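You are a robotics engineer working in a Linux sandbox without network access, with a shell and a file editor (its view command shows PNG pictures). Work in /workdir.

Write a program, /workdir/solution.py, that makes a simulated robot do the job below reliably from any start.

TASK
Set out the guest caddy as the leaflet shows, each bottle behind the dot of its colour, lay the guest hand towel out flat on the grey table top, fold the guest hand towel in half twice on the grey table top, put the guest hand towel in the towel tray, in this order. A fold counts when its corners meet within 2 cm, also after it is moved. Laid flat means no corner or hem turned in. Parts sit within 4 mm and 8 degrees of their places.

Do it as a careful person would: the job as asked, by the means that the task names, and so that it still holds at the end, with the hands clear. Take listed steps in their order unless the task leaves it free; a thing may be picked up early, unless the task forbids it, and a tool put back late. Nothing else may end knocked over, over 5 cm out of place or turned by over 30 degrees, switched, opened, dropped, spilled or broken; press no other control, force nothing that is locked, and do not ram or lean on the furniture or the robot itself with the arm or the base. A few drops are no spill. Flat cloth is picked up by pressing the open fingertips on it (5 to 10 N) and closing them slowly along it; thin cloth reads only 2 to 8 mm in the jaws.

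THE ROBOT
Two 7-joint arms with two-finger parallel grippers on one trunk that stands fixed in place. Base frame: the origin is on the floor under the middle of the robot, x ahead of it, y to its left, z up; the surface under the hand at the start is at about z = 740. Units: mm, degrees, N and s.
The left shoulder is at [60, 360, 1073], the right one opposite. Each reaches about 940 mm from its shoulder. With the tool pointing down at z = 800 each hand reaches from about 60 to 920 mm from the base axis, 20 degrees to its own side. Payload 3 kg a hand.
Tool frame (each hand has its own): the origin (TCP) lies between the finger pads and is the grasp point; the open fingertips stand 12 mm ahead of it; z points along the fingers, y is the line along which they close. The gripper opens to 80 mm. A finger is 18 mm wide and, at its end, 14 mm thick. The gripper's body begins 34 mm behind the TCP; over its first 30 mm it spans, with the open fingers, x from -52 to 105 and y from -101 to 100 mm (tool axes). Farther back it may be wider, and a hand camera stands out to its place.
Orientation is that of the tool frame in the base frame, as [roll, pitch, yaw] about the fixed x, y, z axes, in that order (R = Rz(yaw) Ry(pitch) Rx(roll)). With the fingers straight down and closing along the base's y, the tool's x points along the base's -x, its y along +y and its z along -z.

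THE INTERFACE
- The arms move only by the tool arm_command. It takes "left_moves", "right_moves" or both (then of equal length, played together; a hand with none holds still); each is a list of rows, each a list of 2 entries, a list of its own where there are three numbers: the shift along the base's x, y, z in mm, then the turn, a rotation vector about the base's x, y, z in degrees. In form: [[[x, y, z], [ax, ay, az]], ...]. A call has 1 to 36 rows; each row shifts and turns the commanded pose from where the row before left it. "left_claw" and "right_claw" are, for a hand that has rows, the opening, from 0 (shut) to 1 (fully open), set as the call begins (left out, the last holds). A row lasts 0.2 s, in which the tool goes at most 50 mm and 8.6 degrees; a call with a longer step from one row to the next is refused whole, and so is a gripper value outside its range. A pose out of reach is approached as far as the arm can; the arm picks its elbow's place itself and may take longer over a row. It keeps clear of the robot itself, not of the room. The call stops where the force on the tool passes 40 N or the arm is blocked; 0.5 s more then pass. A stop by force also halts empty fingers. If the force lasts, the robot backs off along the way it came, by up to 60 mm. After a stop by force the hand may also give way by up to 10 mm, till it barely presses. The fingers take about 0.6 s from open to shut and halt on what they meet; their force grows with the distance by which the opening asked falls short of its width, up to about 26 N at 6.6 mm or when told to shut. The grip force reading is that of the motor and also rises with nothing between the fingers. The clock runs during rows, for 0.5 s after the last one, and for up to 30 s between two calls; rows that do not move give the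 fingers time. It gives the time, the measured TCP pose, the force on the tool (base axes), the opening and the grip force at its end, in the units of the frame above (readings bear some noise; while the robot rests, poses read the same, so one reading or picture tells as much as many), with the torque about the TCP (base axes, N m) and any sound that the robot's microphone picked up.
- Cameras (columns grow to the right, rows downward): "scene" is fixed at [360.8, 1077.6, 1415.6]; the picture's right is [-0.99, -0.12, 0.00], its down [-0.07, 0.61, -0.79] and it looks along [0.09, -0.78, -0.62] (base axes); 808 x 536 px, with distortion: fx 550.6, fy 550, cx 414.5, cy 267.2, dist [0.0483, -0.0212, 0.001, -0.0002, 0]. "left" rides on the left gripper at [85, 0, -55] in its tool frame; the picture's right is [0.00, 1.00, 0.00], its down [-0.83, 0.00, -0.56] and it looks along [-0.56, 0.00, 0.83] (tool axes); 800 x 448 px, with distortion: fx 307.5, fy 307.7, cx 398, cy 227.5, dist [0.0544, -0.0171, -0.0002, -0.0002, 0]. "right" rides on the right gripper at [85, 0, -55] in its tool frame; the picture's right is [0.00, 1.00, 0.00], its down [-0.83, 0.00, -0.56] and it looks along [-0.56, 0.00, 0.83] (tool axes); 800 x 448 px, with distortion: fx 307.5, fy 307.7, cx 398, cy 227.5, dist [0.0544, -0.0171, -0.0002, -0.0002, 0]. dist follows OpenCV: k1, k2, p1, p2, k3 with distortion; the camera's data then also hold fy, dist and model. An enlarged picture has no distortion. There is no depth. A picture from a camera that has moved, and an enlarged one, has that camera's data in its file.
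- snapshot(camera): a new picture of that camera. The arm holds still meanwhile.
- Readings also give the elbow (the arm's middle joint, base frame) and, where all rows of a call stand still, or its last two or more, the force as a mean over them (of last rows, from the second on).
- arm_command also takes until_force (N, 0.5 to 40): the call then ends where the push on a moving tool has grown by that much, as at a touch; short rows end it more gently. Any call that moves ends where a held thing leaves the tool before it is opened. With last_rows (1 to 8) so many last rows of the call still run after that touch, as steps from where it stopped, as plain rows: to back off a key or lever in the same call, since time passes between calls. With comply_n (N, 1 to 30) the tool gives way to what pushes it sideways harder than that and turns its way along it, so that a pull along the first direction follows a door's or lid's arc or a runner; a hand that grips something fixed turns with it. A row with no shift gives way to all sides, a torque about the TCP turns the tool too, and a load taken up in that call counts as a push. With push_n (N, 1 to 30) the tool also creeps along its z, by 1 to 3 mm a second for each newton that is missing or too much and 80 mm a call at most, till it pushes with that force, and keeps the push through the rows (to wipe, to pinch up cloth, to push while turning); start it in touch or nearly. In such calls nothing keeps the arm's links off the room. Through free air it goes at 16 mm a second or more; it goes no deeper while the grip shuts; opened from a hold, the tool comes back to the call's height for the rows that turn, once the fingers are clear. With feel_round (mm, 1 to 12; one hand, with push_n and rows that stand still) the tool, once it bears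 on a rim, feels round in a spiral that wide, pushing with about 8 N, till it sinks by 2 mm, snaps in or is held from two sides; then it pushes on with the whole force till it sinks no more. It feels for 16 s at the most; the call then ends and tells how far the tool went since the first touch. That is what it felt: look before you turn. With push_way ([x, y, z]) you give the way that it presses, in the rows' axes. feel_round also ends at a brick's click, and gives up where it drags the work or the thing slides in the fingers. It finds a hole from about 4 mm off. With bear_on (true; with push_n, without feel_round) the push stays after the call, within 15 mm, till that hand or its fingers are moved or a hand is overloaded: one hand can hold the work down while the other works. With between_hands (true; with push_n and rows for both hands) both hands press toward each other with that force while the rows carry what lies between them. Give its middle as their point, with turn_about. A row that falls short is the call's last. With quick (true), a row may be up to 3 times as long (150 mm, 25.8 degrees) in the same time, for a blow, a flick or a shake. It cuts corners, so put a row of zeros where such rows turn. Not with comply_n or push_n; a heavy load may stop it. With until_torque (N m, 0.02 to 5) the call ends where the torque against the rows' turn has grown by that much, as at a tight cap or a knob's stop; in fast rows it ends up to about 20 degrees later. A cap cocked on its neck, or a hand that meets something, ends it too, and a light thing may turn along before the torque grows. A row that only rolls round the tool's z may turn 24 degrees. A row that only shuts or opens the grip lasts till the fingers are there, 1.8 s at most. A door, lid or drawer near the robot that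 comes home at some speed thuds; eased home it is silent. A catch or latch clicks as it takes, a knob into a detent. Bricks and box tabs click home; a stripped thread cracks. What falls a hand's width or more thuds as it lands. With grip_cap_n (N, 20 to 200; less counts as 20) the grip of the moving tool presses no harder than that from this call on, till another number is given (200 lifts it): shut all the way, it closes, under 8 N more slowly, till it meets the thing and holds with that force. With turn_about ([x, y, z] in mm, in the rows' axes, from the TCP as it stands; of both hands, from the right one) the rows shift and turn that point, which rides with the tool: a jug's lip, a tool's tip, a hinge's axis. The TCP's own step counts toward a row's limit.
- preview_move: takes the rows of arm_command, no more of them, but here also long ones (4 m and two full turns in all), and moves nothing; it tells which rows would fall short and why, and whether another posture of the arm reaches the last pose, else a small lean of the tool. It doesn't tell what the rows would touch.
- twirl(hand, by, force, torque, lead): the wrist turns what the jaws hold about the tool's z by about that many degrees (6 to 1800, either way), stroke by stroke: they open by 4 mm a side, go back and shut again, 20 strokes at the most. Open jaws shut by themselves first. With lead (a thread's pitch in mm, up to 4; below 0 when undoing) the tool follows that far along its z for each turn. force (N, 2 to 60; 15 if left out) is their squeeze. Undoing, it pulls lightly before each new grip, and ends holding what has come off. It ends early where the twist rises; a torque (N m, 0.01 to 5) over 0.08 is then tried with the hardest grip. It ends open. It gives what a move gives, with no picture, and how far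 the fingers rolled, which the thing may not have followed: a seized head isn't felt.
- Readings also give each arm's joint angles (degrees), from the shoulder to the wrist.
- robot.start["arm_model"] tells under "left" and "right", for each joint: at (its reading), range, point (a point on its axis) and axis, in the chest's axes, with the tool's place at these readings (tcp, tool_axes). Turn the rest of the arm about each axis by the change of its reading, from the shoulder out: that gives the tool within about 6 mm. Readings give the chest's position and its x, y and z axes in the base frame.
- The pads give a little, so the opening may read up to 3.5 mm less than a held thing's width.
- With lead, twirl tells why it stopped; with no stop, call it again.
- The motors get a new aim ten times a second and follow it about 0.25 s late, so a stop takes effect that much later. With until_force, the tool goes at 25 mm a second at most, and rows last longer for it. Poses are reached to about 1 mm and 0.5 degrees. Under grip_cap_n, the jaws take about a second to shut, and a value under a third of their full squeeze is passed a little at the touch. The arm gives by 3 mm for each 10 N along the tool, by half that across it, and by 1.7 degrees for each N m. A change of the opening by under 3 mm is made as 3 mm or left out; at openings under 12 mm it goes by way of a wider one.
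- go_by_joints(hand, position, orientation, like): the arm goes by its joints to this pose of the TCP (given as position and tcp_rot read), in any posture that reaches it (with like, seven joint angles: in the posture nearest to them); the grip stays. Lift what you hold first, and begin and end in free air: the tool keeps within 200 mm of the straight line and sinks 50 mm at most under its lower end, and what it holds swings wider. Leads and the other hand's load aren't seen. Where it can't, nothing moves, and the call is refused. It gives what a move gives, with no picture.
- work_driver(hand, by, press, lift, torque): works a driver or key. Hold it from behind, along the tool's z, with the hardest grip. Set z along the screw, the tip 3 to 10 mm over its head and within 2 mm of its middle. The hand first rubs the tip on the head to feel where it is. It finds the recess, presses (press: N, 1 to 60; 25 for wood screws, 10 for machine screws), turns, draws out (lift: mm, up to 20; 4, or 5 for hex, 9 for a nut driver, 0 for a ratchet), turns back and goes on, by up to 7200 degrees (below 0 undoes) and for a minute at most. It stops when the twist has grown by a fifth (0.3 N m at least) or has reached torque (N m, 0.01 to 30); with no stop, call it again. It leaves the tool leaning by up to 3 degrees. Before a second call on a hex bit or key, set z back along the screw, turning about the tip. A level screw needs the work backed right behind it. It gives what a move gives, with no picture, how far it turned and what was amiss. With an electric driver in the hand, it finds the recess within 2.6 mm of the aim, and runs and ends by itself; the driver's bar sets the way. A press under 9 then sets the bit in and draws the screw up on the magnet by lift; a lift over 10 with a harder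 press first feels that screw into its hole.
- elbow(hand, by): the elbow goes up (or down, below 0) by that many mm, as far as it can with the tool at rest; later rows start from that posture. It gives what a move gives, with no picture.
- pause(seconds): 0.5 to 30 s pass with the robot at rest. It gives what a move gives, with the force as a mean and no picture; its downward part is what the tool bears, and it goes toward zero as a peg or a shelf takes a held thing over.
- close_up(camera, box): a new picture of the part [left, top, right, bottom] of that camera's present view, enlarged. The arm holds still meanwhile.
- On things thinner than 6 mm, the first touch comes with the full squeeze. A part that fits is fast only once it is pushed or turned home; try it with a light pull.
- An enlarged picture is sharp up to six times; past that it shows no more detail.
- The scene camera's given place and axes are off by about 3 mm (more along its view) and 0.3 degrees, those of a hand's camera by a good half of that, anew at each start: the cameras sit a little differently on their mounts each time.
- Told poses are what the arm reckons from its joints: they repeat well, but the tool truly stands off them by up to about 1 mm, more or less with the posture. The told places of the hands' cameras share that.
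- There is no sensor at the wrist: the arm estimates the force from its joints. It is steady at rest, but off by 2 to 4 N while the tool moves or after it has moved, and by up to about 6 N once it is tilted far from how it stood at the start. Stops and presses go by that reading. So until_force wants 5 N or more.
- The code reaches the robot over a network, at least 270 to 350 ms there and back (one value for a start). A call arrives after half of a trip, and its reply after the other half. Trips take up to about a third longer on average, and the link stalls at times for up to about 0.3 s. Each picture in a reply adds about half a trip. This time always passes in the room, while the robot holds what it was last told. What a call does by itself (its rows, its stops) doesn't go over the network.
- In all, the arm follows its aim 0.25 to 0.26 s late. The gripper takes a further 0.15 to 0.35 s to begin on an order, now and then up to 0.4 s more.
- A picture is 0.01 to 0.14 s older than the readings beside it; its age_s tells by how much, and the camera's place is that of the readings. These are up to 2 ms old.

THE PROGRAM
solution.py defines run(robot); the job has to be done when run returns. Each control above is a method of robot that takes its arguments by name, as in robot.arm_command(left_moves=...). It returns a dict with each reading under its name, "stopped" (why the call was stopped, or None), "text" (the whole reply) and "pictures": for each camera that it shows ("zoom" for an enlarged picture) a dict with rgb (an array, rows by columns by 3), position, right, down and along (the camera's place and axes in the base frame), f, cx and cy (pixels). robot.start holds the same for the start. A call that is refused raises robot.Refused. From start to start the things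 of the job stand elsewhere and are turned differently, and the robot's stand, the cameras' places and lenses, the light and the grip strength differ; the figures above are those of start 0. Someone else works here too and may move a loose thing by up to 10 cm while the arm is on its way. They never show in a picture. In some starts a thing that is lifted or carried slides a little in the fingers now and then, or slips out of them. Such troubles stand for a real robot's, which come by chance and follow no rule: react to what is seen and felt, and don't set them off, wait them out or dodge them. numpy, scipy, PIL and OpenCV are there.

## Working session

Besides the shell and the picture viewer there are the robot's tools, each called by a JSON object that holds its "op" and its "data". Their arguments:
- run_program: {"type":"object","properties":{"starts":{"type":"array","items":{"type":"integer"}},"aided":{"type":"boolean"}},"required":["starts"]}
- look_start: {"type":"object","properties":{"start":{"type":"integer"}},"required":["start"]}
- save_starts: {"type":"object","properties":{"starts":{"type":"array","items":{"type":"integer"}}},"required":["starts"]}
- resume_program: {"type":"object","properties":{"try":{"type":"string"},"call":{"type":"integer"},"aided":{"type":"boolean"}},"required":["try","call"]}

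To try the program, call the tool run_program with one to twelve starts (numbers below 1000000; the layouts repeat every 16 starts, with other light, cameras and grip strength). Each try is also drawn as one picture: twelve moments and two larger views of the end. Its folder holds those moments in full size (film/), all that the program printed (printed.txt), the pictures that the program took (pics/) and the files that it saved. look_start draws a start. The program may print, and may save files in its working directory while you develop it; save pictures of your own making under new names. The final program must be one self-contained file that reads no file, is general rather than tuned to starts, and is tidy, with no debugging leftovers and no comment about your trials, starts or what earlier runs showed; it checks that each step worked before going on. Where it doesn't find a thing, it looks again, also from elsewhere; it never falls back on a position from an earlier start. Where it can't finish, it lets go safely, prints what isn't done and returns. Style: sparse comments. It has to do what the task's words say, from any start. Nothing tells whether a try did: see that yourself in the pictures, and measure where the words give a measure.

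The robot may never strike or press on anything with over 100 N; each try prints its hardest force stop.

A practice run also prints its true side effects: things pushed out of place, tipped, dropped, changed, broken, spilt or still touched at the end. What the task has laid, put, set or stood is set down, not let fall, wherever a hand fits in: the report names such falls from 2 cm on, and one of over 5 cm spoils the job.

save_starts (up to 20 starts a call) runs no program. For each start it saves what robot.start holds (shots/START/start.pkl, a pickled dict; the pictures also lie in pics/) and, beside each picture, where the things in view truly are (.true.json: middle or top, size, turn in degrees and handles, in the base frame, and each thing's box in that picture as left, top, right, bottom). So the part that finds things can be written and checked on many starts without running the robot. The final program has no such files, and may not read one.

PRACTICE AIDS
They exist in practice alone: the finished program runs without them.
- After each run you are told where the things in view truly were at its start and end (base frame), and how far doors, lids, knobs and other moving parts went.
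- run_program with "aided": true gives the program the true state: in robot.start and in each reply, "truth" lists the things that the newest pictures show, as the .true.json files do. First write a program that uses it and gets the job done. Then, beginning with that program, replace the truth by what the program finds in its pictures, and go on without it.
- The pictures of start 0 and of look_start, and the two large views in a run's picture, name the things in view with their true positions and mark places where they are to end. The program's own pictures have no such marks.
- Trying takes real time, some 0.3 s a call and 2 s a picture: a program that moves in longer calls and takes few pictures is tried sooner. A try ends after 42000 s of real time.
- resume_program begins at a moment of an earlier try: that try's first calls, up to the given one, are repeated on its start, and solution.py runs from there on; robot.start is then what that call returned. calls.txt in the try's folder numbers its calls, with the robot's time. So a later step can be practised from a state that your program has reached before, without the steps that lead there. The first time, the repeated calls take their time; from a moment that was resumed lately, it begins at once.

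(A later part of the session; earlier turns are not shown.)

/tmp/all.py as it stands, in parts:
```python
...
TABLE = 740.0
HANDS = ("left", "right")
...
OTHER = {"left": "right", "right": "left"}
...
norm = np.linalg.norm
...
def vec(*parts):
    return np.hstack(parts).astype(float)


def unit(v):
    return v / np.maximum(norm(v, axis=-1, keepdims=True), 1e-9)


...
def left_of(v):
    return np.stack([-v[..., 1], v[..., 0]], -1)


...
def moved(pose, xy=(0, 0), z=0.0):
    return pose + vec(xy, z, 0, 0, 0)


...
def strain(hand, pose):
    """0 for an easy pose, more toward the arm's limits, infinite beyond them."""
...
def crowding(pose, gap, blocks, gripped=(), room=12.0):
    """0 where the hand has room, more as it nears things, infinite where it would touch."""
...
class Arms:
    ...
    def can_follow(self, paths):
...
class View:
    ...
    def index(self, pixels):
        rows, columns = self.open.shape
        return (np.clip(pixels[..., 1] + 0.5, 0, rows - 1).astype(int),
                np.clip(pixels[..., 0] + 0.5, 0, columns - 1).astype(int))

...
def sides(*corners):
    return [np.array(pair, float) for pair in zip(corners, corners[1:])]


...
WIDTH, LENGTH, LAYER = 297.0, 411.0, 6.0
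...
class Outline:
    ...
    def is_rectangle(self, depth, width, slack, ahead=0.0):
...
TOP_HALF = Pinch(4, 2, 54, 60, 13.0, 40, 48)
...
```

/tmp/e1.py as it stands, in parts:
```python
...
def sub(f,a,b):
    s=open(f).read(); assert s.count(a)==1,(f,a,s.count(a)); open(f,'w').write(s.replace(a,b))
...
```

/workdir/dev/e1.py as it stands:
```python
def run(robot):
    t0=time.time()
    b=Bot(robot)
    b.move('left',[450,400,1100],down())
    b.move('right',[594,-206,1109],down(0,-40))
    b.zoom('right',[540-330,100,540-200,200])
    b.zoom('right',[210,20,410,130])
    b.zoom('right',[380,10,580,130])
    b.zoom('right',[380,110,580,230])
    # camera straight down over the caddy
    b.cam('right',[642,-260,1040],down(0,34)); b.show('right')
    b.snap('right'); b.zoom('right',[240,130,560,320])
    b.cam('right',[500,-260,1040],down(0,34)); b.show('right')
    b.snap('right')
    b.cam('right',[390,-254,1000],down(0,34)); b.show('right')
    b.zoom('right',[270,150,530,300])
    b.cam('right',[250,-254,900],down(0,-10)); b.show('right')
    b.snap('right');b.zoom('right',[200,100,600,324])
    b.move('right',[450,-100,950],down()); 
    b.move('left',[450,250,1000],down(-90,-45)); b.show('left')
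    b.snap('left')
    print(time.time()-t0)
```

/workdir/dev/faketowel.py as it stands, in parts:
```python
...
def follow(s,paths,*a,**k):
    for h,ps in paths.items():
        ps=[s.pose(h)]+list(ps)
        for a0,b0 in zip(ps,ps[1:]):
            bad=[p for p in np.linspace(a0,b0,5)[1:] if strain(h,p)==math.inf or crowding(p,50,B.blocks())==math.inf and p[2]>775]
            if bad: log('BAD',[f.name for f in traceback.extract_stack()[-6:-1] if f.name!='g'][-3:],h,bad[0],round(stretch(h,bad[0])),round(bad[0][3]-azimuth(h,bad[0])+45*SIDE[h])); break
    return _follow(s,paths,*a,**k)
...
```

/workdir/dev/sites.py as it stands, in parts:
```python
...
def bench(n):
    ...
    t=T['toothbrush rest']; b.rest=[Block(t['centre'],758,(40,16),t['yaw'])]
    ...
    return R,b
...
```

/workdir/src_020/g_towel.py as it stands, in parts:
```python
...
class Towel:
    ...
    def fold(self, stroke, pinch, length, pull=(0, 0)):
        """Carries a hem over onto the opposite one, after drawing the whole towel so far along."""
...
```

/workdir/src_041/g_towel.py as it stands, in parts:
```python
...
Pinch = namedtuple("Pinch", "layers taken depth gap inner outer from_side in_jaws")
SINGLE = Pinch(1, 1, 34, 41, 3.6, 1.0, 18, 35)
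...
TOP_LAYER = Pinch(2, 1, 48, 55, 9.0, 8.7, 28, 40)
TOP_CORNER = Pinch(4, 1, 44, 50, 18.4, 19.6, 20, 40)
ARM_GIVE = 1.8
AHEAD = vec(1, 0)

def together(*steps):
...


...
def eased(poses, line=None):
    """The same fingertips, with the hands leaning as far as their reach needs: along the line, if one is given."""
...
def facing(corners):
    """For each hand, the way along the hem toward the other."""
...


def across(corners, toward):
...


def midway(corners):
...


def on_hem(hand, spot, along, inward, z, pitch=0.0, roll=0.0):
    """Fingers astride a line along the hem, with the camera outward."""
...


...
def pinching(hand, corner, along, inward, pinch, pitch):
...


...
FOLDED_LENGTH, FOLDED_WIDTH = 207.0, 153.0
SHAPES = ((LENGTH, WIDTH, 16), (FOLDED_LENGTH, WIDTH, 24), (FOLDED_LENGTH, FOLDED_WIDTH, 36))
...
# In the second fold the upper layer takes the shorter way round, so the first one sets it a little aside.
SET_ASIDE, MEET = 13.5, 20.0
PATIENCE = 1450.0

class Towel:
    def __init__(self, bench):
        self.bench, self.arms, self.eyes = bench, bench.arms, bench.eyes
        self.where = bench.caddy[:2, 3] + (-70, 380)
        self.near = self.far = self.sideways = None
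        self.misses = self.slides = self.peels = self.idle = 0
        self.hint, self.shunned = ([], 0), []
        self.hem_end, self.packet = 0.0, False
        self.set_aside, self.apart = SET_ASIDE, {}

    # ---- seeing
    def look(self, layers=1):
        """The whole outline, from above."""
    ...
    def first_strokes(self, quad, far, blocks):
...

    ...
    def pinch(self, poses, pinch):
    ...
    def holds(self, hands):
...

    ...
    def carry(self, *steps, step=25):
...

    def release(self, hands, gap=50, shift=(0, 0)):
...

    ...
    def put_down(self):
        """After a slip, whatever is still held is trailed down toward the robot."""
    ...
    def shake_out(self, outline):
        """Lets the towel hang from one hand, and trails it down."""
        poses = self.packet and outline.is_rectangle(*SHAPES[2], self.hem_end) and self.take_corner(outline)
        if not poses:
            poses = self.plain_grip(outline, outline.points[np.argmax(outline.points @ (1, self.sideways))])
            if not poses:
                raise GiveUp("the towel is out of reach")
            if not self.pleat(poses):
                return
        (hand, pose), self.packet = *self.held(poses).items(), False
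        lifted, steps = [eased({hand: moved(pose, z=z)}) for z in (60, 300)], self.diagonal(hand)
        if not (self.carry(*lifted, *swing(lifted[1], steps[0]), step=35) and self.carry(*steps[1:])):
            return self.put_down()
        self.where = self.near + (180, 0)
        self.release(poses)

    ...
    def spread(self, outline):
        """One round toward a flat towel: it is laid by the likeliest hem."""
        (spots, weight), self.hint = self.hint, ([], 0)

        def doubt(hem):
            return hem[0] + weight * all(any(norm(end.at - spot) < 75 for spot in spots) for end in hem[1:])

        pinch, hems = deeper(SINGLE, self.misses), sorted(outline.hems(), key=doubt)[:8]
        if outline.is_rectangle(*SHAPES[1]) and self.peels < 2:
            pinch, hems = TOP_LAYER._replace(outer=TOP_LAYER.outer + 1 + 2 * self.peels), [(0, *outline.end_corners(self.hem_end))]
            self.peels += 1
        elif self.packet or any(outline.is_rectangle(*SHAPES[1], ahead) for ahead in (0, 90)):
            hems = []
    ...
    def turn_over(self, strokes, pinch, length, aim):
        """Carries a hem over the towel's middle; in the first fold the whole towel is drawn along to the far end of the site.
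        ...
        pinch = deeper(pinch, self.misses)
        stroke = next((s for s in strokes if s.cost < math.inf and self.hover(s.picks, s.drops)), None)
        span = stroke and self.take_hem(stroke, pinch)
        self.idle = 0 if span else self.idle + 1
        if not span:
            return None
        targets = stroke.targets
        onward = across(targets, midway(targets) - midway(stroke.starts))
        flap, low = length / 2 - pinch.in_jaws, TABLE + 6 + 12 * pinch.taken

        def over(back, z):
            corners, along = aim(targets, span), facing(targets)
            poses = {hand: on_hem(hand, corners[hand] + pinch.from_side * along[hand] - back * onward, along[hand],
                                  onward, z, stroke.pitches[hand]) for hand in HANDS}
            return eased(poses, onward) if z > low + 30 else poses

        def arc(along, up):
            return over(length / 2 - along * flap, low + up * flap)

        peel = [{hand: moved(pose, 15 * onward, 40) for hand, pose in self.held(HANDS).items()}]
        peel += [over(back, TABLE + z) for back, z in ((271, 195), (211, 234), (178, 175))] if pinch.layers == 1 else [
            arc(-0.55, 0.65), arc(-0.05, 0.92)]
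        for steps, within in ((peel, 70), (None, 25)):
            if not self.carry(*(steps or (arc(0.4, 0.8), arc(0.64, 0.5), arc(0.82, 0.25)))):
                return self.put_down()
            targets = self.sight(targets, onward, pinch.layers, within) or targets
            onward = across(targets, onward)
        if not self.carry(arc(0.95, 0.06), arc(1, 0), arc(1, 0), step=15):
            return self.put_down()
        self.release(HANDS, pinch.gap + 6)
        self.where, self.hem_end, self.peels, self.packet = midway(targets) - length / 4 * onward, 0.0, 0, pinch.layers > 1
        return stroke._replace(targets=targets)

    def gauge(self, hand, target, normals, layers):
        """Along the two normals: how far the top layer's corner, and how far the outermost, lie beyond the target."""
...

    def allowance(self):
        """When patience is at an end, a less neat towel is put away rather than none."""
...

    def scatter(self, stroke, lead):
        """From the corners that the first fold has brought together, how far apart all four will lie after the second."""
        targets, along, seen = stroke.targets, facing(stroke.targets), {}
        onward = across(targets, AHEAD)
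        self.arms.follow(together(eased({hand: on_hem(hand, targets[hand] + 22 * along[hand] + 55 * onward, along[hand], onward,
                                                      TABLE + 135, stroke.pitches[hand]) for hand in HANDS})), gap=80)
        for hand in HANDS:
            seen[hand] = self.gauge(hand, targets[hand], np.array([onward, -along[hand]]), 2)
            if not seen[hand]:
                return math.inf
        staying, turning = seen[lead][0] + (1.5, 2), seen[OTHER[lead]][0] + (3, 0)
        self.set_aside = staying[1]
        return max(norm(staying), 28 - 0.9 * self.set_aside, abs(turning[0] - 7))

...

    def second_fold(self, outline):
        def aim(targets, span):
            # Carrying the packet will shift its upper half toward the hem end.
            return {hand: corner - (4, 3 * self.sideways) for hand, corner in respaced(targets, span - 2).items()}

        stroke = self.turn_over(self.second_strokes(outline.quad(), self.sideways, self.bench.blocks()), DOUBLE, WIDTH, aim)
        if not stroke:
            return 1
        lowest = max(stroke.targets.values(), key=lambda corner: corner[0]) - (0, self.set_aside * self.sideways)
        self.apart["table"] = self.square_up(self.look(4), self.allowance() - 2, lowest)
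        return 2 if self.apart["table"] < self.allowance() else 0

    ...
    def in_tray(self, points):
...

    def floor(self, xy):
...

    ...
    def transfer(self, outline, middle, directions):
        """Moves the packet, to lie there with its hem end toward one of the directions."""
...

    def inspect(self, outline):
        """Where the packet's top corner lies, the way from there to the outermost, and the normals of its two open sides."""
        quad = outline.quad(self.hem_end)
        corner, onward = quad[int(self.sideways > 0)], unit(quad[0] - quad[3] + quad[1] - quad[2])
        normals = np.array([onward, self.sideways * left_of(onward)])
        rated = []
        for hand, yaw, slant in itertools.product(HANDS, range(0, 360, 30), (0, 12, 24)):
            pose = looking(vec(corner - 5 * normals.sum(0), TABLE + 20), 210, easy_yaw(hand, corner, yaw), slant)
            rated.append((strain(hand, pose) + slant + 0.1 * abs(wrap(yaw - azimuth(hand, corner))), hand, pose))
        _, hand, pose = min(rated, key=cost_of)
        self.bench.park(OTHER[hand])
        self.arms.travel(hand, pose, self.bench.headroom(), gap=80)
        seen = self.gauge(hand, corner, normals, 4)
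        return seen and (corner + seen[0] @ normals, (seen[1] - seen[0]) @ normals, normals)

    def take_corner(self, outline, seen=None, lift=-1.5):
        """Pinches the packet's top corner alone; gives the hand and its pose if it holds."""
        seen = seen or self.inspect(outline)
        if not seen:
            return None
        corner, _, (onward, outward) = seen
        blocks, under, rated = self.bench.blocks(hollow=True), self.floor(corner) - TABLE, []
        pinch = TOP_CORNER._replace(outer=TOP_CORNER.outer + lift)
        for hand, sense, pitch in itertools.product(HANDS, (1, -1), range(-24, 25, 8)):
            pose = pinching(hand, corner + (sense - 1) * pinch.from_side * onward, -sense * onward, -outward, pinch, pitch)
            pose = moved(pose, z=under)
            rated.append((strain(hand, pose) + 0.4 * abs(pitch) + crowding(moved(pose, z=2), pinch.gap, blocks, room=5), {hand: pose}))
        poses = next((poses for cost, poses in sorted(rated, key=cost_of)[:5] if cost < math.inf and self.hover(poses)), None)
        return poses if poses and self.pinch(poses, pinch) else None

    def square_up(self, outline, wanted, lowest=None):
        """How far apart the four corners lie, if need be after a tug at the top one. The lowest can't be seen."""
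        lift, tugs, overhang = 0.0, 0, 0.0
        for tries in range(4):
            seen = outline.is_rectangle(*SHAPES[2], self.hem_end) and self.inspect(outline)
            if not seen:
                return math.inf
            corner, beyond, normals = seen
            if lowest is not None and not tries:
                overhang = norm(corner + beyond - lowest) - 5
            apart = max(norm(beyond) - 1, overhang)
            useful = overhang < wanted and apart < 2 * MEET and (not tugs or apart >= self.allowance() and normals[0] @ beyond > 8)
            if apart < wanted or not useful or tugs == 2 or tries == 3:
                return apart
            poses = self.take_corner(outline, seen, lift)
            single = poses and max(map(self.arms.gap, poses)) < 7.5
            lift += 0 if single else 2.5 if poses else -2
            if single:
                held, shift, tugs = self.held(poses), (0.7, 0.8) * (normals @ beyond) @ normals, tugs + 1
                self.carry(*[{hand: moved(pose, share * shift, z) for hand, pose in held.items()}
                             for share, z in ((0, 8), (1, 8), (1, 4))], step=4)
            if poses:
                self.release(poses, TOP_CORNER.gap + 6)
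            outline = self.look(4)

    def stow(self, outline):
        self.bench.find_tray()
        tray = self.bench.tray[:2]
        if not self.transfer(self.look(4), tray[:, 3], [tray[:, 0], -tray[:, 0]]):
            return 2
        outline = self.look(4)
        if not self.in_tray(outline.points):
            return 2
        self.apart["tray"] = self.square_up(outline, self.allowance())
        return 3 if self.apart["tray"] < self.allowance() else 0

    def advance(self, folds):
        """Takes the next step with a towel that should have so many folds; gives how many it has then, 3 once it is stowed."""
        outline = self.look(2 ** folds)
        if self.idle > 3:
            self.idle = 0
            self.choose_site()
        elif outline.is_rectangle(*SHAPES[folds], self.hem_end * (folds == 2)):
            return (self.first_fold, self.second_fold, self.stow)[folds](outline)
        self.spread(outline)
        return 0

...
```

```bash
cd /workdir/runs; for k in "L2/2" "L4/4" "L4/1" "L2/1"; do echo "== $k"; grep -h "pinch -> .* $k" 039_*/log.txt 04*_*/log.txt | sed -E 's/.*(gap\[[^]]*\]) \[\((\[[^]]*\]).*/\1 \2/' | tr '\n' ';' | cut -c1-1500; echo; done; grep -h "gauge . 2" 041_*/log.txt | cut -c1-120 | head -40; sed -n 1,146p ../src/d_bench.py
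```

```text
== L2/2
gap[6.9, 10.6] [8.0, 2.0];gap[8.0, 5.3] [8.5, 2.7];gap[5.7, 6.9] [8.2, 2.2];gap[7.9, 8.8] [9.1, 3.5];gap[7.3, 13.6] [7.8, 1.9];gap[9.9, 2.9] [7.5, 1.4];gap[5.9, 9.4] [7.5, 1.2];gap[6.2, 5.2] [9.7, 3.5];gap[7.8, 12.1] [8.1, 2.1];gap[8.8, 4.8] [8.0, 2.0];gap[6.9, 10.4] [7.9, 2.1];gap[9.0, 11.2] [8.3, 2.3];gap[7.8, 7.0] [8.8, 2.6];gap[7.6, 6.7] [7.7, 1.5];gap[6.5, 6.0] [8.6, 2.8];gap[9.0, 10.6] [8.3, 2.2];gap[8.2, 10.6] [8.3, 2.3];gap[9.9, 9.0] [10.5, 4.6];gap[7.9, 10.2] [8.5, 2.3];gap[6.8, 5.1] [7.6, 1.8];gap[6.9, 14.8] [7.8, 1.3];gap[3.9, 7.7] [10.3, 4.9];gap[8.2, 8.2] [8.1, 2.1];gap[6.1, 8.2] [8.8, 3.0];gap[7.6, 13.8] [8.1, 2.1];gap[6.8, 13.0] [10.6, 4.7];gap[6.7, 6.7] [9.2, 3.0];gap[6.9, 9.0] [8.2, 2.1];

== L4/4
gap[17.3] [18.6, 6.5];gap[18.1] [15.6, 2.2];gap[17.1] [15.6, 2.4];gap[19.8] [15.3, 2.3];gap[17.5] [15.2, 2.1];gap[14.1] [16.2, 4.1];gap[17.8] [15.7, 2.4];gap[16.9] [15.7, 2.4];gap[18.9] [19.2, 7.1];gap[19.2] [15.6, 2.3];gap[17.5] [17.3, 4.7];gap[16.0] [16.0, 2.6];gap[18.0] [15.7, 2.6];gap[17.6] [15.5, 2.2];gap[16.0] [15.2, 2.1];gap[16.9] [15.1, 1.8];gap[16.2] [15.9, 2.7];gap[18.5] [15.3, 2.0];gap[20.6] [15.4, 2.4];gap[16.0] [14.7, 1.6];gap[18.5] [15.1, 2.0];gap[15.6] [15.2, 2.1];gap[15.5] [15.7, 2.2];gap[18.0] [15.5, 2.1];gap[17.4] [15.4, 2.4];gap[16.2] [15.6, 1.9];gap[18.3] [14.9, 1.5];gap[18.4] [15.6, 2.1];gap[17.8] [16.2, 2.9];gap[17.3] [15.8, 2.7];

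== L4/1
gap[3.4] [17.5, 18.5];gap[4.9] [17.4, 18.4];gap[5.4] [17.5, 17.1];gap[4.6] [18.3, 17.9];gap[3.2] [17.3, 18.1];gap[6.2] [17.6, 18.8];gap[4.8] [17.4, 18.4];gap[5.1] [17.4, 17.2];gap[3.2] [17.0, 18.0];

== L2/1
gap[5.0, 5.8] [9.4, 10.2];gap[4.2, 0.0] [10.6, 10.8];gap[4.5, 0.0] [9.7, 11.7];gap[4.7, 5.0] [8.1, 8.9];gap[4.5, 4.2] [8.4, 9.0];gap[4.2, 4.5] [8.6, 9.4];gap[4.4, 5.0] [8.9, 9.5];gap[3.7, 5.0] [8.5, 9.1];gap[4.7, 3.5] [8.0, 8.6];gap[3.1, 3.1] [8.0, 8.4];

310  gauge l 2 ([-39, -33], [7, -3]) truth low..top [[5, -6, 3], [-28, 2, 39]]
311  gauge r 2 ([-38, -28], [1, 0]) truth low..top [[0, 0, 3], [-55, -19, 18]]
356  gauge l 2 ([-30, -2], [5, 0]) truth low..top [[4, -4, 3], [-47, 7, 33]]
357  gauge r 2 ([-39, -28], [5, 0]) truth low..top [[4, -1, 3], [-58, -20, 17]]
272  gauge l 2 ([-3, 11], [2, 10]) truth low..top [[-3, -2, 3], [-5, 10, 8]]
273  gauge r 2 ([14, -16], [11, 2]) truth low..top [[6, -1, 3], [13, -22, 20]]
296  gauge l 2 ([-4, 13], [1, 13]) truth low..top [[-2, 0, 3], [-3, 13, 10]]
297  gauge r 2 ([11, -18], [10, 0]) truth low..top [[3, -3, 3], [18, -27, 13]]
411  gauge l 2 ([-9, 6], [2, 7]) truth low..top [[0, -3, 3], [-9, 11, 17]]
412  gauge r 2 ([-2, -17], [0, 4]) truth low..top [[-3, 0, 3], [1, -19, 15]]
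457  gauge l 2 ([-1, 9], [1, 8]) truth low..top [[-2, 0, 3], [0, 10, 9]]
458  gauge r 2 ([-5, -16], [1, 0]) truth low..top [[0, -3, 3], [-1, -18, 12]]
327  gauge l 2 ([-33, -26], [4, -2]) truth low..top [[21, -28, 6], [-1, -3, 8]]
328  gauge r 2 ([-9, 16], [1, 16]) truth low..top [[0, -1, 3], [-7, 17, 10]]
372  gauge l 2 ([9, -37], [2, -1]) truth low..top [[1, -1, 9], [13, -26, 19]]
373  gauge r 2 ([-15, 20], [-2, 19]) truth low..top [[-3, 0, 3], [-14, 17, 18]]
418  gauge l 2 ([-13, -25], [3, -3]) truth low..top [[2, -3, 9], [-12, -17, 20]]
419  gauge r 2 ([-9, 10], [-1, 10]) truth low..top [[-3, 2, 3], [-7, 7, 19]]
263  gauge l 2 ([21, -23], [8, 0]) truth low..top [[-2, -2, 3], [23, -25, 8]]
264  gauge r 2 ([-9, 17], [2, 16]) truth low..top [[2, -4, 3], [-9, 15, 16]]
307  gauge l 2 ([22, -41], [8, -4]) truth low..top [[5, -7, 3], [25, -35, 9]]
308  gauge r 2 ([-20, 17], [-2, 13]) truth low..top [[-5, 0, 3], [-16, 12, 16]]
353  gauge l 2 ([-15, -33], [3, -3]) truth low..top [[2, -5, 3], [-55, -25, 11]]
354  gauge r 2 ([-50, 15], [2, -2]) truth low..top [[3, -4, 3]]
361  gauge l 2 ([-6, 9], [2, 10]) truth low..top [[0, -4, 4], [-4, 11, 15]]
362  gauge r 2 ([-26, -14], [-11, 4]) truth low..top [[-14, 2, 8], [-29, -11, 12]]
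407  gauge l 2 ([-32, 10], [2, 0]) truth low..top [[-1, -1, 5], [-68, 9, 21]]
408  gauge r 2 ([-49, -18], [-1, 1]) truth low..top [[-3, -2, 6], [-36, -22, 40]]
392  gauge l 2 ([-4, 12], [1, 11]) truth low..top [[-2, -1, 3], [-3, 10, 8]]
393  gauge r 2 ([5, -17], [7, 1]) truth low..top [[4, -2, 3], [10, -21, 17]]
262  gauge l 2 ([21, -24], [8, 0]) truth low..top [[-3, -3, 3], [22, -29, 10]]
263  gauge r 2 ([-13, 14], [1, 13]) truth low..top [[0, -4, 3], [-8, 14, 14]]
518  gauge l 2 ([-5, 8], [2, 9]) truth low..top [[0, -3, 3], [-3, 7, 11]]
519  gauge r 2 ([-4, -12], [-4, 2]) truth low..top [[-8, -1, 3], [-2, -15, 20]]
275  gauge l 2 ([-3, 11], [4, 11]) truth low..top [[4, -5, 3], [-3, 10, 11]]
276  gauge r 2 ([5, -19], [4, 0]) truth low..top [[-5, -2, 3], [4, -18, 8]]
383  gauge l 2 ([-4, 7], [2, 7]) truth low..top [[-1, -3, 3], [-3, 4, 12]]
384  gauge r 2 ([5, -17], [7, 0]) truth low..top [[1, -2, 7], [8, -21, 18]]
# ---------------------------------------------------------------- the table

PARKED = {hand: vec(330, 680 * SIDE[hand], 1080, 10 * SIDE[hand], 0, 0) for hand in HANDS}
UPRIGHT_ARM = [-50, -10, 0, 135, 0, 55, -40]


def yaws(limit, step):
    return [turn(z=angle) for angle in range(-limit, limit + 1, step)]


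class Bench:
    """What is known of the table and of the things on it."""

    def __init__(self, robot):
        self.arms = Arms(robot)
        self.eyes = Eyes(self.arms)
        self.parts = make_parts()
        self.caddy = self.leaflet = self.tray = self.edge = None
        self.rest = []
        self.cloth = np.zeros((0, 2))

    def headroom(self):
        """The height at which an empty hand passes over all parts."""
        return max([TABLE + 92] + [part.block(part.frame).top for part in self.parts if part.frame is not None]) + 60

    def park(self, hand):
        pose = self.arms.pose(hand)
        if norm((pose - PARKED[hand])[:3]) > 30:
            aside = eased({hand: moved(pose, (0, 150 * SIDE[hand]))})[hand]
            if norm((pose - self.arms.pose(OTHER[hand]))[:2]) < 240 and not crowding(aside, 80, self.blocks()):
                self.arms.move(hand, aside)
            if self.arms.travel(hand, PARKED[hand], 980, gap=80) and abs(self.arms.now[hand + "_joint angles"][2]) > 18:
                self.arms.by_joints(hand, PARKED[hand], like=UPRIGHT_ARM)

    def clear_hands(self):
        """Sets down whatever is still held, and takes both hands away."""
        arms = self.arms
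        for hand in HANDS:
            if 1.2 < arms.gap(hand) < 75 and arms.now[hand + "_grip_force"] > 8:
                pose = arms.pose(hand)
                arms.move(hand, moved(pose, z=TABLE + 22 - pose[2]), step=10, until_force=7)
                arms.hold([hand], 3, gap=arms.gap(hand) + 20)
        for hand in HANDS:
            self.park(hand)

    def look_at(self, xy, distance=450, hand=None):
        hand = hand or HANDS[int(xy[1] < 60)]
        poses = [looking(vec(xy, TABLE), distance, yaw, slant)
                 for slant in (4, 16, 30, -8, -20) for yaw in (0, azimuth(hand, xy))]
        self.park(OTHER[hand])
        self.arms.travel(hand, min(poses, key=lambda pose: strain(hand, pose)), 980, gap=80)
        return self.eyes.look(hand)

    def bodies(self, but=None):
        return [body for part in self.parts if part is not but and part.frame is not None for body in part.bodies()]

    def spot_caddy(self, view, hidden=()):
        view, best = view.without(self.bodies() + list(hidden)), (0, 0, None)
        if self.caddy is not None:
            frame, score = fit(CADDY, self.caddy, [view], on_table(7, 2.5))
            best = score, 1, frame
        if best[0] < 0.46:
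            spots = lattice((250, 850), (-900, 300), step=8)
            found = search(CADDY, [view], spots, TABLE, yaws(40, 5), on_table(10, 4), least=0.15)
            best = max([best] + [f for f in found if f[0] > max(0.4, best[0] + 0.1)], key=cost_of)
        if best[0] < 0.33:
            return False
        for part in self.parts:
            if part.home:
                part.frame = best[2] @ np.linalg.inv(self.caddy) @ part.frame
        self.caddy = best[2]
        return True

    def spot_leaflet(self, views):
        spots = self.caddy[:2, 3] + lattice((80, 260), (-240, 240), step=7)
        found = search(LEAFLET, views, spots, TABLE, yaws(16, 2), on_table(10, 2), least=0.15)
        if found and found[0][0] > 0.3:
            self.leaflet = found[0][2]

    def spot_edge(self, view):
        y = view.eye[1]
        found = search(TABLE_EDGE, [view], lattice((120, self.caddy[0, 3] - 70), (y, y), step=4), TABLE, [np.eye(3)],
                       [slide((1, 0, 0), 6), pivot((0, 0, 1), 2)], least=0.55, tries=2)
        for score, colour, frame in found[:1]:
            floor = carry(frame, level((-25, -25), (-200, 200), 0, 100))
            if score > 0.4 and colour > 0.55 and view.eye[0] > frame[0, 3] - 70 and view.covers(floor):
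                self.edge = frame[0, 3]
        return self.edge is not None

    def spot_tray(self, views):
        if self.tray is not None:
            frame, score = fit(TRAY, self.tray, views, on_table(7, 3))
            if score > 0.36 and sum(TRAY.matches(view, frame) for view in views) > 0.35:
                self.tray = frame
                return True
        spots = lattice((250, 850), (-150, 900), step=14)
        for score, _, frame in search(TRAY, views, spots, TABLE, yaws(90, 10), on_table(14, 6), 0.5, tries=5)[:1]:
            if score > 0.25 and (self.tray is None or max(TRAY.edges(view, frame)[3] for view in views) > 0.9):
                self.tray = frame
                return True
        return False

    def find_tray(self):
        places = [] if self.tray is None else [self.tray[:2, 3]] * 2
        for place in places[:1] + [vec(560, y) for y in (400, 650, 150)] + places[1:]:
            if self.spot_tray([self.look_at(place, 480)]) and norm(self.tray[:2, 3] - place) < 200:
                return
        raise GiveUp("the towel tray isn't found")

    def spot_cloth(self, view):
        mask = cv2.morphologyEx(np.uint8(view.mask("purple")) & view.open, cv2.MORPH_OPEN, np.ones((15, 15)))
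        points = view.onto(np.argwhere(mask[::4, ::4])[:, ::-1] * 4, TABLE + 12) if mask.any() else np.zeros((0, 2))
        self.cloth = np.unique((points / 20).round(), axis=0) * 20

    def get_bearings(self):
        views = itertools.chain(self.eyes.first.values(), (self.look_at(vec(520, y)) for y in (-300, -600, 0, 300)))
        if not any(self.spot_caddy(view) for view in views):
            raise GiveUp("the caddy isn't found")
        views = (self.look_at(self.caddy[:2, 3] - (back, -150)) for back in (220, 320, 420))
        if not any(self.spot_edge(view) for view in itertools.chain(self.eyes.first.values(), views)):
            raise GiveUp("the table's edge isn't found")
        views = [*self.eyes.first.values(), self.look_at(self.caddy[:2, 3] - (100, 0))]
        self.spot_caddy(views[-1])
        self.spot_leaflet(views)
        self.spot_tray([self.eyes.first["left"], self.eyes.look("left")])
        return views[-1]

    def fixtures(self, hollow):
        """Blocks for the things that are to stay where they are; of a hollow tray, for its walls."""
        yaw = heading(self.caddy[:, 0])
        blocks = [Block(carry(self.caddy, (x, y, 0)), TABLE + top, half, yaw) for x, y, top, half in (
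            (0, 0, CADDY_FLOOR, (67, 125)), (32, 0, CADDY_PLATE, (35, 125)), (*DISH_SEAT, 14, (30, 47)))]
        front = self.caddy @ upright((95, 0), 0) if self.leaflet is None else self.leaflet
        blocks += [Block(carry(front, (97 + 12 * k, 0, 0)), TABLE + min(265, 24 * (k + 1) / LEAFLET_LEAN),
                         (97 - 12 * k, 340 if self.leaflet is None else 210), heading(front[:, 0])) for k in range(6)]
        if self.tray is not None:
            pieces = ([(141 * side, 0, (0, 106), 3) for side in (1, -1)] + [(0, 106 * side, (141, 0), 3) for side in (1, -1)]
                      if hollow else [(0, 0, (131, 96), 14)])
            blocks += [Block(carry(self.tray, (x, y, 0)), TABLE + 35, half, heading(self.tray[:, 0]), radius)
                       for x, y, half, radius in pieces]
        return blocks + self.rest

    def blocks(self, but=None, hollow=False):
        return self.fixtures(hollow) + [p.block(p.frame) for p in self.parts if p is not but and p.frame is not None]
```

```bash
cd /workdir; cat > /tmp/e72.py <<'EOF'
exec(open('/tmp/e1.py').read().split("g='/workdir")[0])
g='/workdir/src/g_towel.py'
sub(g,"TOP_CORNER = Pinch(4, 1, 44, 50, 18.4, 19.6, 20, 40)\n","TOP_CORNER = Pinch(4, 1, 44, 50, 18.4, 19.6, 20, 40)\nTOP_HALF = Pinch(4, 2, 60, 67, 16.5, 10.5, 60, 49)\n")
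sub(g,"""SET_ASIDE, MEET = 13.5, 20.0
""","""STAYING, TURNING = vec(-6, 12.5), 5.0
NEAT, MEET = 16.5, 20.0
""")
sub(g,"""        self.hem_end, self.packet = 0.0, False
        self.set_aside, self.apart = SET_ASIDE, {}
""","""        self.hem_end, self.packet, self.unfoldings = 0.0, False, 0
        self.set_aside, self.apart = 0.0, {}
""")
sub(g,"""        poses = self.packet and outline.is_rectangle(*SHAPES[2], self.hem_end) and self.take_corner(outline)
""","""        seen = self.packet and outline.is_rectangle(*SHAPES[2], self.hem_end) and self.inspect(outline)
        poses = seen and self.take_corner(seen[0], seen[2], TOP_CORNER._replace(outer=TOP_CORNER.outer - 1.5))
""")
sub(g,'''        (spots, weight), self.hint = self.hint, ([], 0)

''','''        if self.packet and self.unfoldings < 5 and outline.is_rectangle(*SHAPES[2], self.hem_end):
            return self.unfold(outline)
        (spots, weight), self.hint = self.hint, ([], 0)

''')
sub(g,'''        flap, low = length / 2 - pinch.in_jaws, TABLE + 6 + 12 * pinch.taken

        def over(back, z):
            corners, along = aim(targets, span), facing(targets)
            poses = {hand: on_hem(hand, corners[hand] + pinch.from_side * along[hand] - back * onward, along[hand],
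                                  onward, z, stroke.pitches[hand]) for hand in HANDS}
            return eased(poses, onward) if z > low + 30 else poses

        def arc(along, up):
            return over(length / 2 - along * flap, low + up * flap)
''','''        flap, low = length / 2 - pinch.in_jaws, TABLE + 6 + 12 * pinch.taken

        def over(back, z, roll=0):
            corners, along = aim(targets, span), facing(targets)
            poses = {hand: on_hem(hand, corners[hand] + pinch.from_side * along[hand] - back * onward, along[hand],
                                  onward, z + roll / 4, stroke.pitches[hand], -roll) for hand in HANDS}
            return eased(poses, onward) if z > low + 30 else poses

        def arc(along, up, roll=0):
            return over(length / 2 - along * flap, low + up * flap, roll)

        def can_tip(roll):
            poses = arc(1, 0, roll)
            return (sum(strain(hand, pose) + crowding(pose, 50, self.bench.blocks()) for hand, pose in poses.items()) < 20
                    and self.arms.can_follow(together(poses)))
''')
sub(g,'''        if not self.carry(arc(0.95, 0.06), arc(1, 0), arc(1, 0), step=15):
            return self.put_down()
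        self.release(HANDS, pinch.gap + 6)
        self.where, self.hem_end, self.peels, self.packet = midway(targets) - length / 4 * onward, 0.0, 0, pinch.layers > 1
''','''        # A single hem is tipped forward, or it may fall back on itself.
        roll = next(filter(can_tip, (22, 15, 8) if pinch.layers == 1 else ()), 0)
        if not self.carry(arc(0.95, 0.06, roll), arc(1, 0, roll), arc(1, 0, roll), step=15):
            return self.put_down()
        self.release(HANDS, pinch.gap + 6, 0.7 * roll * onward)
        self.where, self.packet = midway(targets) - length / 4 * onward, pinch.layers > 1
        self.hem_end = self.peels = self.unfoldings = 0
''')
s=open(g).read()
a=s.index("    def scatter(self, stroke, lead):"); b=s.index("    def second_fold(")
s=s[:a]+'''    def shift(self, shifts, pinch):
        """Moves what the hands have pinched a little, and lets go."""
        held = self.held(shifts)
        self.carry(*[{hand: moved(pose, share * shifts[hand], z) for hand, pose in held.items()}
                     for share, z in ((0, 8), (1, 8), (1, 4))], step=4)
        self.release(shifts, pinch.gap + 6)

    def even_out(self, stroke, lead):
        """Corrects the upper hem after the first fold. Gives how far apart the corners will lie after the second."""
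        targets, along, onward = stroke.targets, facing(stroke.targets), across(stroke.targets, AHEAD)
        normals = {hand: np.array([onward, -along[hand]]) for hand in HANDS}
        for tries in range(3):
            self.arms.follow(together(eased({hand: on_hem(hand, targets[hand] + (55, -22) @ normals[hand], along[hand], onward,
                                                          TABLE + 135, stroke.pitches[hand]) for hand in HANDS})), gap=80)
            seen = {hand: self.gauge(hand, targets[hand], normals[hand], 2) for hand in HANDS}
            if not all(seen.values()):
                return math.inf
            staying, turning = seen[lead][0] + (1.5, 2), seen[OTHER[lead]][0][0] + 3
            apart, self.set_aside = max(norm(staying), 26.5 + staying @ (0.36, -0.9), abs(turning - TURNING)), staying[1]
            if not NEAT < apart < 30 or tries == 2:
                return apart
            forward, aside = STAYING - staying
            poses = {hand: pinching(hand, targets[hand] + seen[hand][0] @ normals[hand], along[hand], -onward, TOP_LAYER,
                                    stroke.pitches[hand]) for hand in HANDS}
            if self.pinch(poses, TOP_LAYER):
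                single = max(map(self.arms.gap, HANDS)) < 6.5
                self.shift({hand: single * (far * onward - aside * along[lead])
                            for hand, far in ((lead, forward), (OTHER[lead], TURNING - turning))}, TOP_LAYER)

    def first_fold(self, outline):
        lead = "left" if self.sideways > 0 else "right"

        def aim(targets, span):
            along, onward = facing(targets)[OTHER[lead]], across(targets, AHEAD)
            slack = max(1, norm(np.subtract(*targets.values())) - span)
            # A thin grip holds less of the hem.
            ahead = {hand: np.interp(self.arms.gap(hand), (3.1, 4.3), (7, 0)) for hand in HANDS}
            return {hand: targets[hand] + (STAYING[1] + sense * slack / 2) * along + (ahead[hand] - short) * onward
                    for hand, sense, short in ((lead, -1, 8), (OTHER[lead], 1, 12))}

        stroke = self.turn_over(self.first_strokes(outline.quad(), self.far, self.bench.blocks()), SINGLE, LENGTH, aim)
        return 1 if stroke and self.even_out(stroke, lead) < self.allowance() - 1 else 0

'''+s[b:]
open(g,'w').write(s)
sub(g,'''    def inspect(self, outline):
        """Where the packet's top corner lies, the way from there to the outermost, and the normals of its two open sides."""
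        quad = outline.quad(self.hem_end)
        corner, onward = quad[int(self.sideways > 0)], unit(quad[0] - quad[3] + quad[1] - quad[2])
        normals = np.array([onward, self.sideways * left_of(onward)])
        rated = []
''','''    def open_corner(self, outline):
        """Where the packet's two open sides meet, and their normals."""
        quad = outline.quad(self.hem_end)
        onward = unit(quad[0] - quad[3] + quad[1] - quad[2])
        return quad[int(self.sideways > 0)], np.array([onward, self.sideways * left_of(onward)])

    def inspect(self, outline):
        """Where the packet's top corner lies, the way from there to the outermost, and the normals."""
        (corner, normals), rated = self.open_corner(outline), []
''')
s=open(g).read()
a=s.index("    def take_corner("); b=s.index("        for hand, sense, pitch in itertools.product(HANDS, (1, -1), range(-24, 25, 8)):")
s=s[:a]+'''    def take_corner(self, corner, normals, pinch):
        """Pinches the packet's long open side near this corner; gives the hand and its pose if it holds."""
        (onward, outward), rated = normals, []
        blocks, under = self.bench.blocks(hollow=True), self.floor(corner) - TABLE
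'''+s[b:]
open(g,'w').write(s)
sub(g,'''            poses = self.take_corner(outline, seen, lift)
''','''            poses = self.take_corner(corner, normals, TOP_CORNER._replace(outer=TOP_CORNER.outer + lift))
''')
sub(g,'''            if single:
                held, shift, tugs = self.held(poses), (0.7, 0.8) * (normals @ beyond) @ normals, tugs + 1
                self.carry(*[{hand: moved(pose, share * shift, z) for hand, pose in held.items()}
                             for share, z in ((0, 8), (1, 8), (1, 4))], step=4)
            if poses:
                self.release(poses, TOP_CORNER.gap + 6)
            outline = self.look(4)
''','''            if single:
                tugs += 1
                self.shift(dict.fromkeys(poses, (0.7, 0.8) * (normals @ beyond) @ normals), TOP_CORNER)
            elif poses:
                self.release(poses, TOP_CORNER.gap + 6)
            outline = self.look(4)

    def unfold(self, outline):
        """One round toward undoing the second fold, on the table."""
        self.unfoldings += 1
        if self.in_tray(outline.middle):
            return self.transfer(outline, self.far + (-FOLDED_LENGTH / 2, self.sideways * WIDTH / 4), [AHEAD])
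        (corner, normals), pinch = self.open_corner(outline), TOP_HALF._replace(outer=TOP_HALF.outer + self.lift)
        poses = self.take_corner(corner, normals, pinch)
        gap = max(map(self.arms.gap, poses)) if poses else 0
        if not 5.2 < gap < 13:
            self.lift += 2.5 if gap > 9 else -2.5
            return poses and self.release(poses, pinch.gap)
        (hand, pose), back = *self.held(poses).items(), -normals[1]
        self.carry(*[eased({hand: moved(pose, far * back, z)})
                     for far, z in ((10, 30), (50, 78), (110, 95), (170, 70), (205, 22), (225, 3))])
        self.where, self.packet = outline.middle + 90 * back, False
        self.release(poses, 40, 45 * back)
''')
sub(g,"self.hem_end, self.packet, self.unfoldings = 0.0, False, 0","self.hem_end, self.packet, self.unfoldings, self.lift = 0.0, False, 0, 0.0")
sub(g,"self.hem_end = self.peels = self.unfoldings = 0","self.hem_end = self.peels = self.unfoldings = self.lift = 0")
sub(g,"outline = self.look(2 ** folds)","outline = self.look(4 if self.packet else 2 ** folds)")
EOF
python /tmp/e72.py; cat src/*.py > /tmp/all.py; python -m pyflakes /tmp/all.py 2>&1 | head; cat dev/w8t.py dev/faketowel.py | head -120; cat dev/dbg.py dev/c3.py | head -90
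```

```text
python3.13: No module named pyflakes
exec(open('/workdir/dev/w7t.py').read().replace('LIMIT=560',''))
Caddy.read_dots=lambda *a:0
Caddy.set_out=lambda *a:[]
Q=[0]
_dt=Towel.draw_taut
def draw_taut(s,h): Q[0]+=1; _dt(s,h); return 188 if Q[0]==2 else 125
Towel.draw_taut=draw_taut
Z=[0]
def scatter(s,st,l): Z[0]+=1; return 30 if Z[0]==1 else 5
Towel.scatter=scatter
Y=[0]
_sq2=Towel.square_up
def sq2(s,o,w,l=None): Y[0]+=1; r=_sq2(s,o,w,l); return 50 if Y[0]==1 else r
Towel.square_up=sq2
# smoke test of a towel experiment: python dev/faketowel.py exp.py layouts...
exec(open('/workdir/dev/sites.py').read())
exp=sys.argv[1]
for f in('dbg.py','c3.py'): exec(open('/workdir/dev/'+f).read())
def log(*a):
    if a[0]=='CRASH' or a[0]=='BAD' or VERB: print(*a)
VERB='-v' in sys.argv
for e in exp.split(','): exec(compile(open('/workdir/dev/'+e).read(),e,'exec'))
_Bench=Bench; _follow=Arms.follow
def follow(s,paths,*a,**k):
    for h,ps in paths.items():
        ps=[s.pose(h)]+list(ps)
        for a0,b0 in zip(ps,ps[1:]):
            bad=[p for p in np.linspace(a0,b0,5)[1:] if strain(h,p)==math.inf or crowding(p,50,B.blocks())==math.inf and p[2]>775]
            if bad: log('BAD',[f.name for f in traceback.extract_stack()[-6:-1] if f.name!='g'][-3:],h,bad[0],round(stretch(h,bad[0])),round(bad[0][3]-azimuth(h,bad[0])+45*SIDE[h])); break
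    return _follow(s,paths,*a,**k)
import traceback; Arms.follow=follow
def after(name,fn,before=False):
    f=getattr(Towel,name)
    def g(s,*a,**k):
        if before: fn(s,*a)
        r=f(s,*a,**k)
        if not before: fn(s,*a)
        return r
    setattr(Towel,name,g)
def setp(p): R.poly=np.array(p,float)
after('lay',lambda s,*a:setp(level_quad(s.near,411)))
def pulled(s,st,p,*a):
    if p.layers==1: setp(level_quad(s.far-(207,0),207))
after('take_hem',pulled)
def half(s,st,p,*a):
    if p.layers==4: setp(level_quad(s.far-(207,0),207))
    if p.layers==2: d=s.sideways; q=level_quad(s.far-(207,0),207); q[q[:,1]*d<s.far[1]*d,1]=s.far[1]; setp(q)
after('turn_over',half)
def snapshot(s,camera,f=Fake.snapshot):
    r=f(s,camera); p=r['pictures'][camera]; v=View(p); im=np.full((448,800,3),150,np.uint8)
    pts=np.vstack([np.linspace(a,b,30) for a,b in zip(s.poly,np.roll(s.poly,-1,0))]); cv2.fillPoly(im,[np.int32(v.pixels(at_height(pts,746)).clip(-3000,3000))],(125,90,150))
    p['rgb']=np.uint8(im*B.eyes.tint[camera]); c=at_height(np.resize(s.poly,(4,2)),743).tolist()
    SPY.truth['guest hand towel']=dict(own_corners=c,lies_open=1,top_z=750); return r
Fake.snapshot=snapshot
for n in [int(a) for a in sys.argv[2:] if a.isdigit()]:
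    Bench=_Bench; R,B=bench(n); R.parts=[]; t=R.T['guest hand towel']; C=np.array(t['own_corners'],float)[:,:2]; a=heading(C[3]-t['centre'][:2]); R.poly=C[3]+np.array([(0,0),(-165,150),(-285,20),(-270,-30),(-190,-50),(-218,-120),(-150,-125),(-60,-50)])@turn(z=a)[:2,:2].T
    def Bench(robot): B.arms.robot=robot; B.get_bearings=lambda:None; return B
    print('layout',n); run(R); print('  t',round(R.t))
import time
np.set_printoptions(suppress=True,precision=1,linewidth=200)
def log(*a):
    with open('log.txt','a') as f: f.write(' '.join(map(str,a))+'\n')
class Spy:
    def __init__(s,r): s._r=r; s.start=r.start; s.Refused=r.Refused; s.truth={}; s.n=0; s.t=0; s.note(r.start)
    def note(s,r):
        for t in r.get('truth') or []:
            if 'centre' in t or t['name']=='grey table top': s.truth[t['name']]=t
        s.seen=[t['name'] for t in r.get('truth') or []]
    def __getattr__(s,n):
        f=getattr(s._r,n)
        def g(**k):
            try: r=f(**k)
            except s.Refused as e:
                log('  REFUSED',n,e); raise
            s.n+=1; s.t=r.get('t',s.t)
            if 'pictures' in r and r['pictures']:
                s.note(r)
                if r.get('truth'):
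                    import json; json.dump(r['truth'],open(f'truth_{s.n:03d}.json','w'))
            if n=='preview_move':
                if 'every row is' not in r['text']: log('  PREVIEW',s.n,r['text'][:260])
            elif r.get('stopped'): log('  STOP',s.n,s.t,r['stopped'][:160])
            for a in r:
                if 'out of reach' in a: log('  SHORT',s.n,s.t,a,r[a])
            return r
        return g

def guarded(f):
    def run(robot):
        global SPY
        SPY=Spy(robot)
        try: f(SPY)
        except Exception:
            import traceback; log('CRASH',traceback.format_exc()[-900:])
    return run
NAMES={'green bottle':'guest shampoo bottle','yellow bottle':'guest conditioner bottle','pink bottle':'guest lotion bottle','beaker':'guest beaker','toothbrush':'guest toothbrush','soap dish':'guest soap dish','soap':'guest soap'}
SPY=None
def short(a):
    if isinstance(a,Part): return a.name
    if isinstance(a,Plan): return f'Plan({a.cost:.0f} {a.hand} {a.pick.round()} {a.place.round()})'
    if isinstance(a,np.ndarray) and a.shape==(4,4): return f'F{a[:3,3]}{Rotation.from_matrix(a[:3,:3]).as_euler("xyz",degrees=True)}'
    if isinstance(a,(View,Shape)): return '.'
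    if isinstance(a,(list,tuple)): return '['+' '.join(map(short,a[:4]))+']'
    if isinstance(a,(float,np.floating)): return f'{a:.2f}'
    return str(a)
def tr(n):
    t=SPY.truth.get(NAMES.get(n,n)); return t and f"T{t['centre'][:2]} z{t['foot_top_z'][0]} tilt{t['tilt']} yaw{t['yaw']}"+('' if NAMES.get(n,n) in SPY.seen else '?')
LAST=[]
_fit=fit
def fit(*a,**k):
    r=_fit(*a,**k); LAST.append(round(r[1],2)); return r
def trace(cls,name,extra=lambda s,*a:'',args=True):
    f=getattr(cls,name)
    def g(s,*a,**k):
        n=len(LAST); t0=time.process_time(); r=f(s,*a,**k); dt=time.process_time()-t0
        log(SPY.n,SPY.t,name,*(short(x) for x in a if args or isinstance(x,Part)),'->',short(r),LAST[n:][:5] or '',extra(s,*a),f'cpu{dt:.0f}' if dt>2 else ''); return r
    setattr(cls,name,g)
def err(s,p,*a):
    t=SPY.truth.get(NAMES[p.name]); return 'None '+str(tr(p.name)) if p.frame is None or not t else f'err{p.middle()-t["centre"]}'
def trace_caddy():
    trace(Caddy,'detect',err); trace(Caddy,'recover',err); trace(Caddy,'carrying_height',args=False); trace(Caddy,'see_brush_in_hole',lambda s,*a:tr('toothbrush')); trace(Caddy,'plan'); trace(Caddy,'pick',lambda s,p,pl:f'gap {s.arms.gap(pl.hand)} {tr(p.name)}',False)
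    trace(Caddy,'gauge',lambda s,p,h,held,v:f'from {short(held)} gap {s.arms.gap(h)} {tr(p.name)}',False); trace(Caddy,'gauge_brush',args=False); trace(Caddy,'lower',args=False)
    trace(Caddy,'is_home',lambda s,p,v:f'{tr(p.name)} seat{s.seat(p)[:2,3]} caddy{s.bench.caddy[:2,3]} {tr("guest caddy")}'); trace(Caddy,'set_down',args=False); trace(Caddy,'set_out')
    trace(Bench,'get_bearings',lambda s:f'{short(s.caddy)} {short(s.leaflet)} {short(s.tray)} {s.edge}')
    f=Caddy.refit
    def refit(s,p,v,**k):
        r=f(s,p,v,**k)
        if not r or v.eye[2]<1100: log(SPY.n,'  refit',p.name,r,LAST[-1],err(s,p))
        return r
    Caddy.refit=refit
    f2=Bench.spot_caddy
    def sc(s,*a):
        n=len(LAST); r=f2(s,*a); t=SPY.truth.get('guest caddy')
        if len(LAST)>n+1 or LAST[-1]<.6: log(SPY.n,'  spot_caddy',r,LAST[n:],t and s.caddy is not None and s.caddy[:2,3]-t['centre'][:2])
        return r
    Bench.spot_caddy=sc
```

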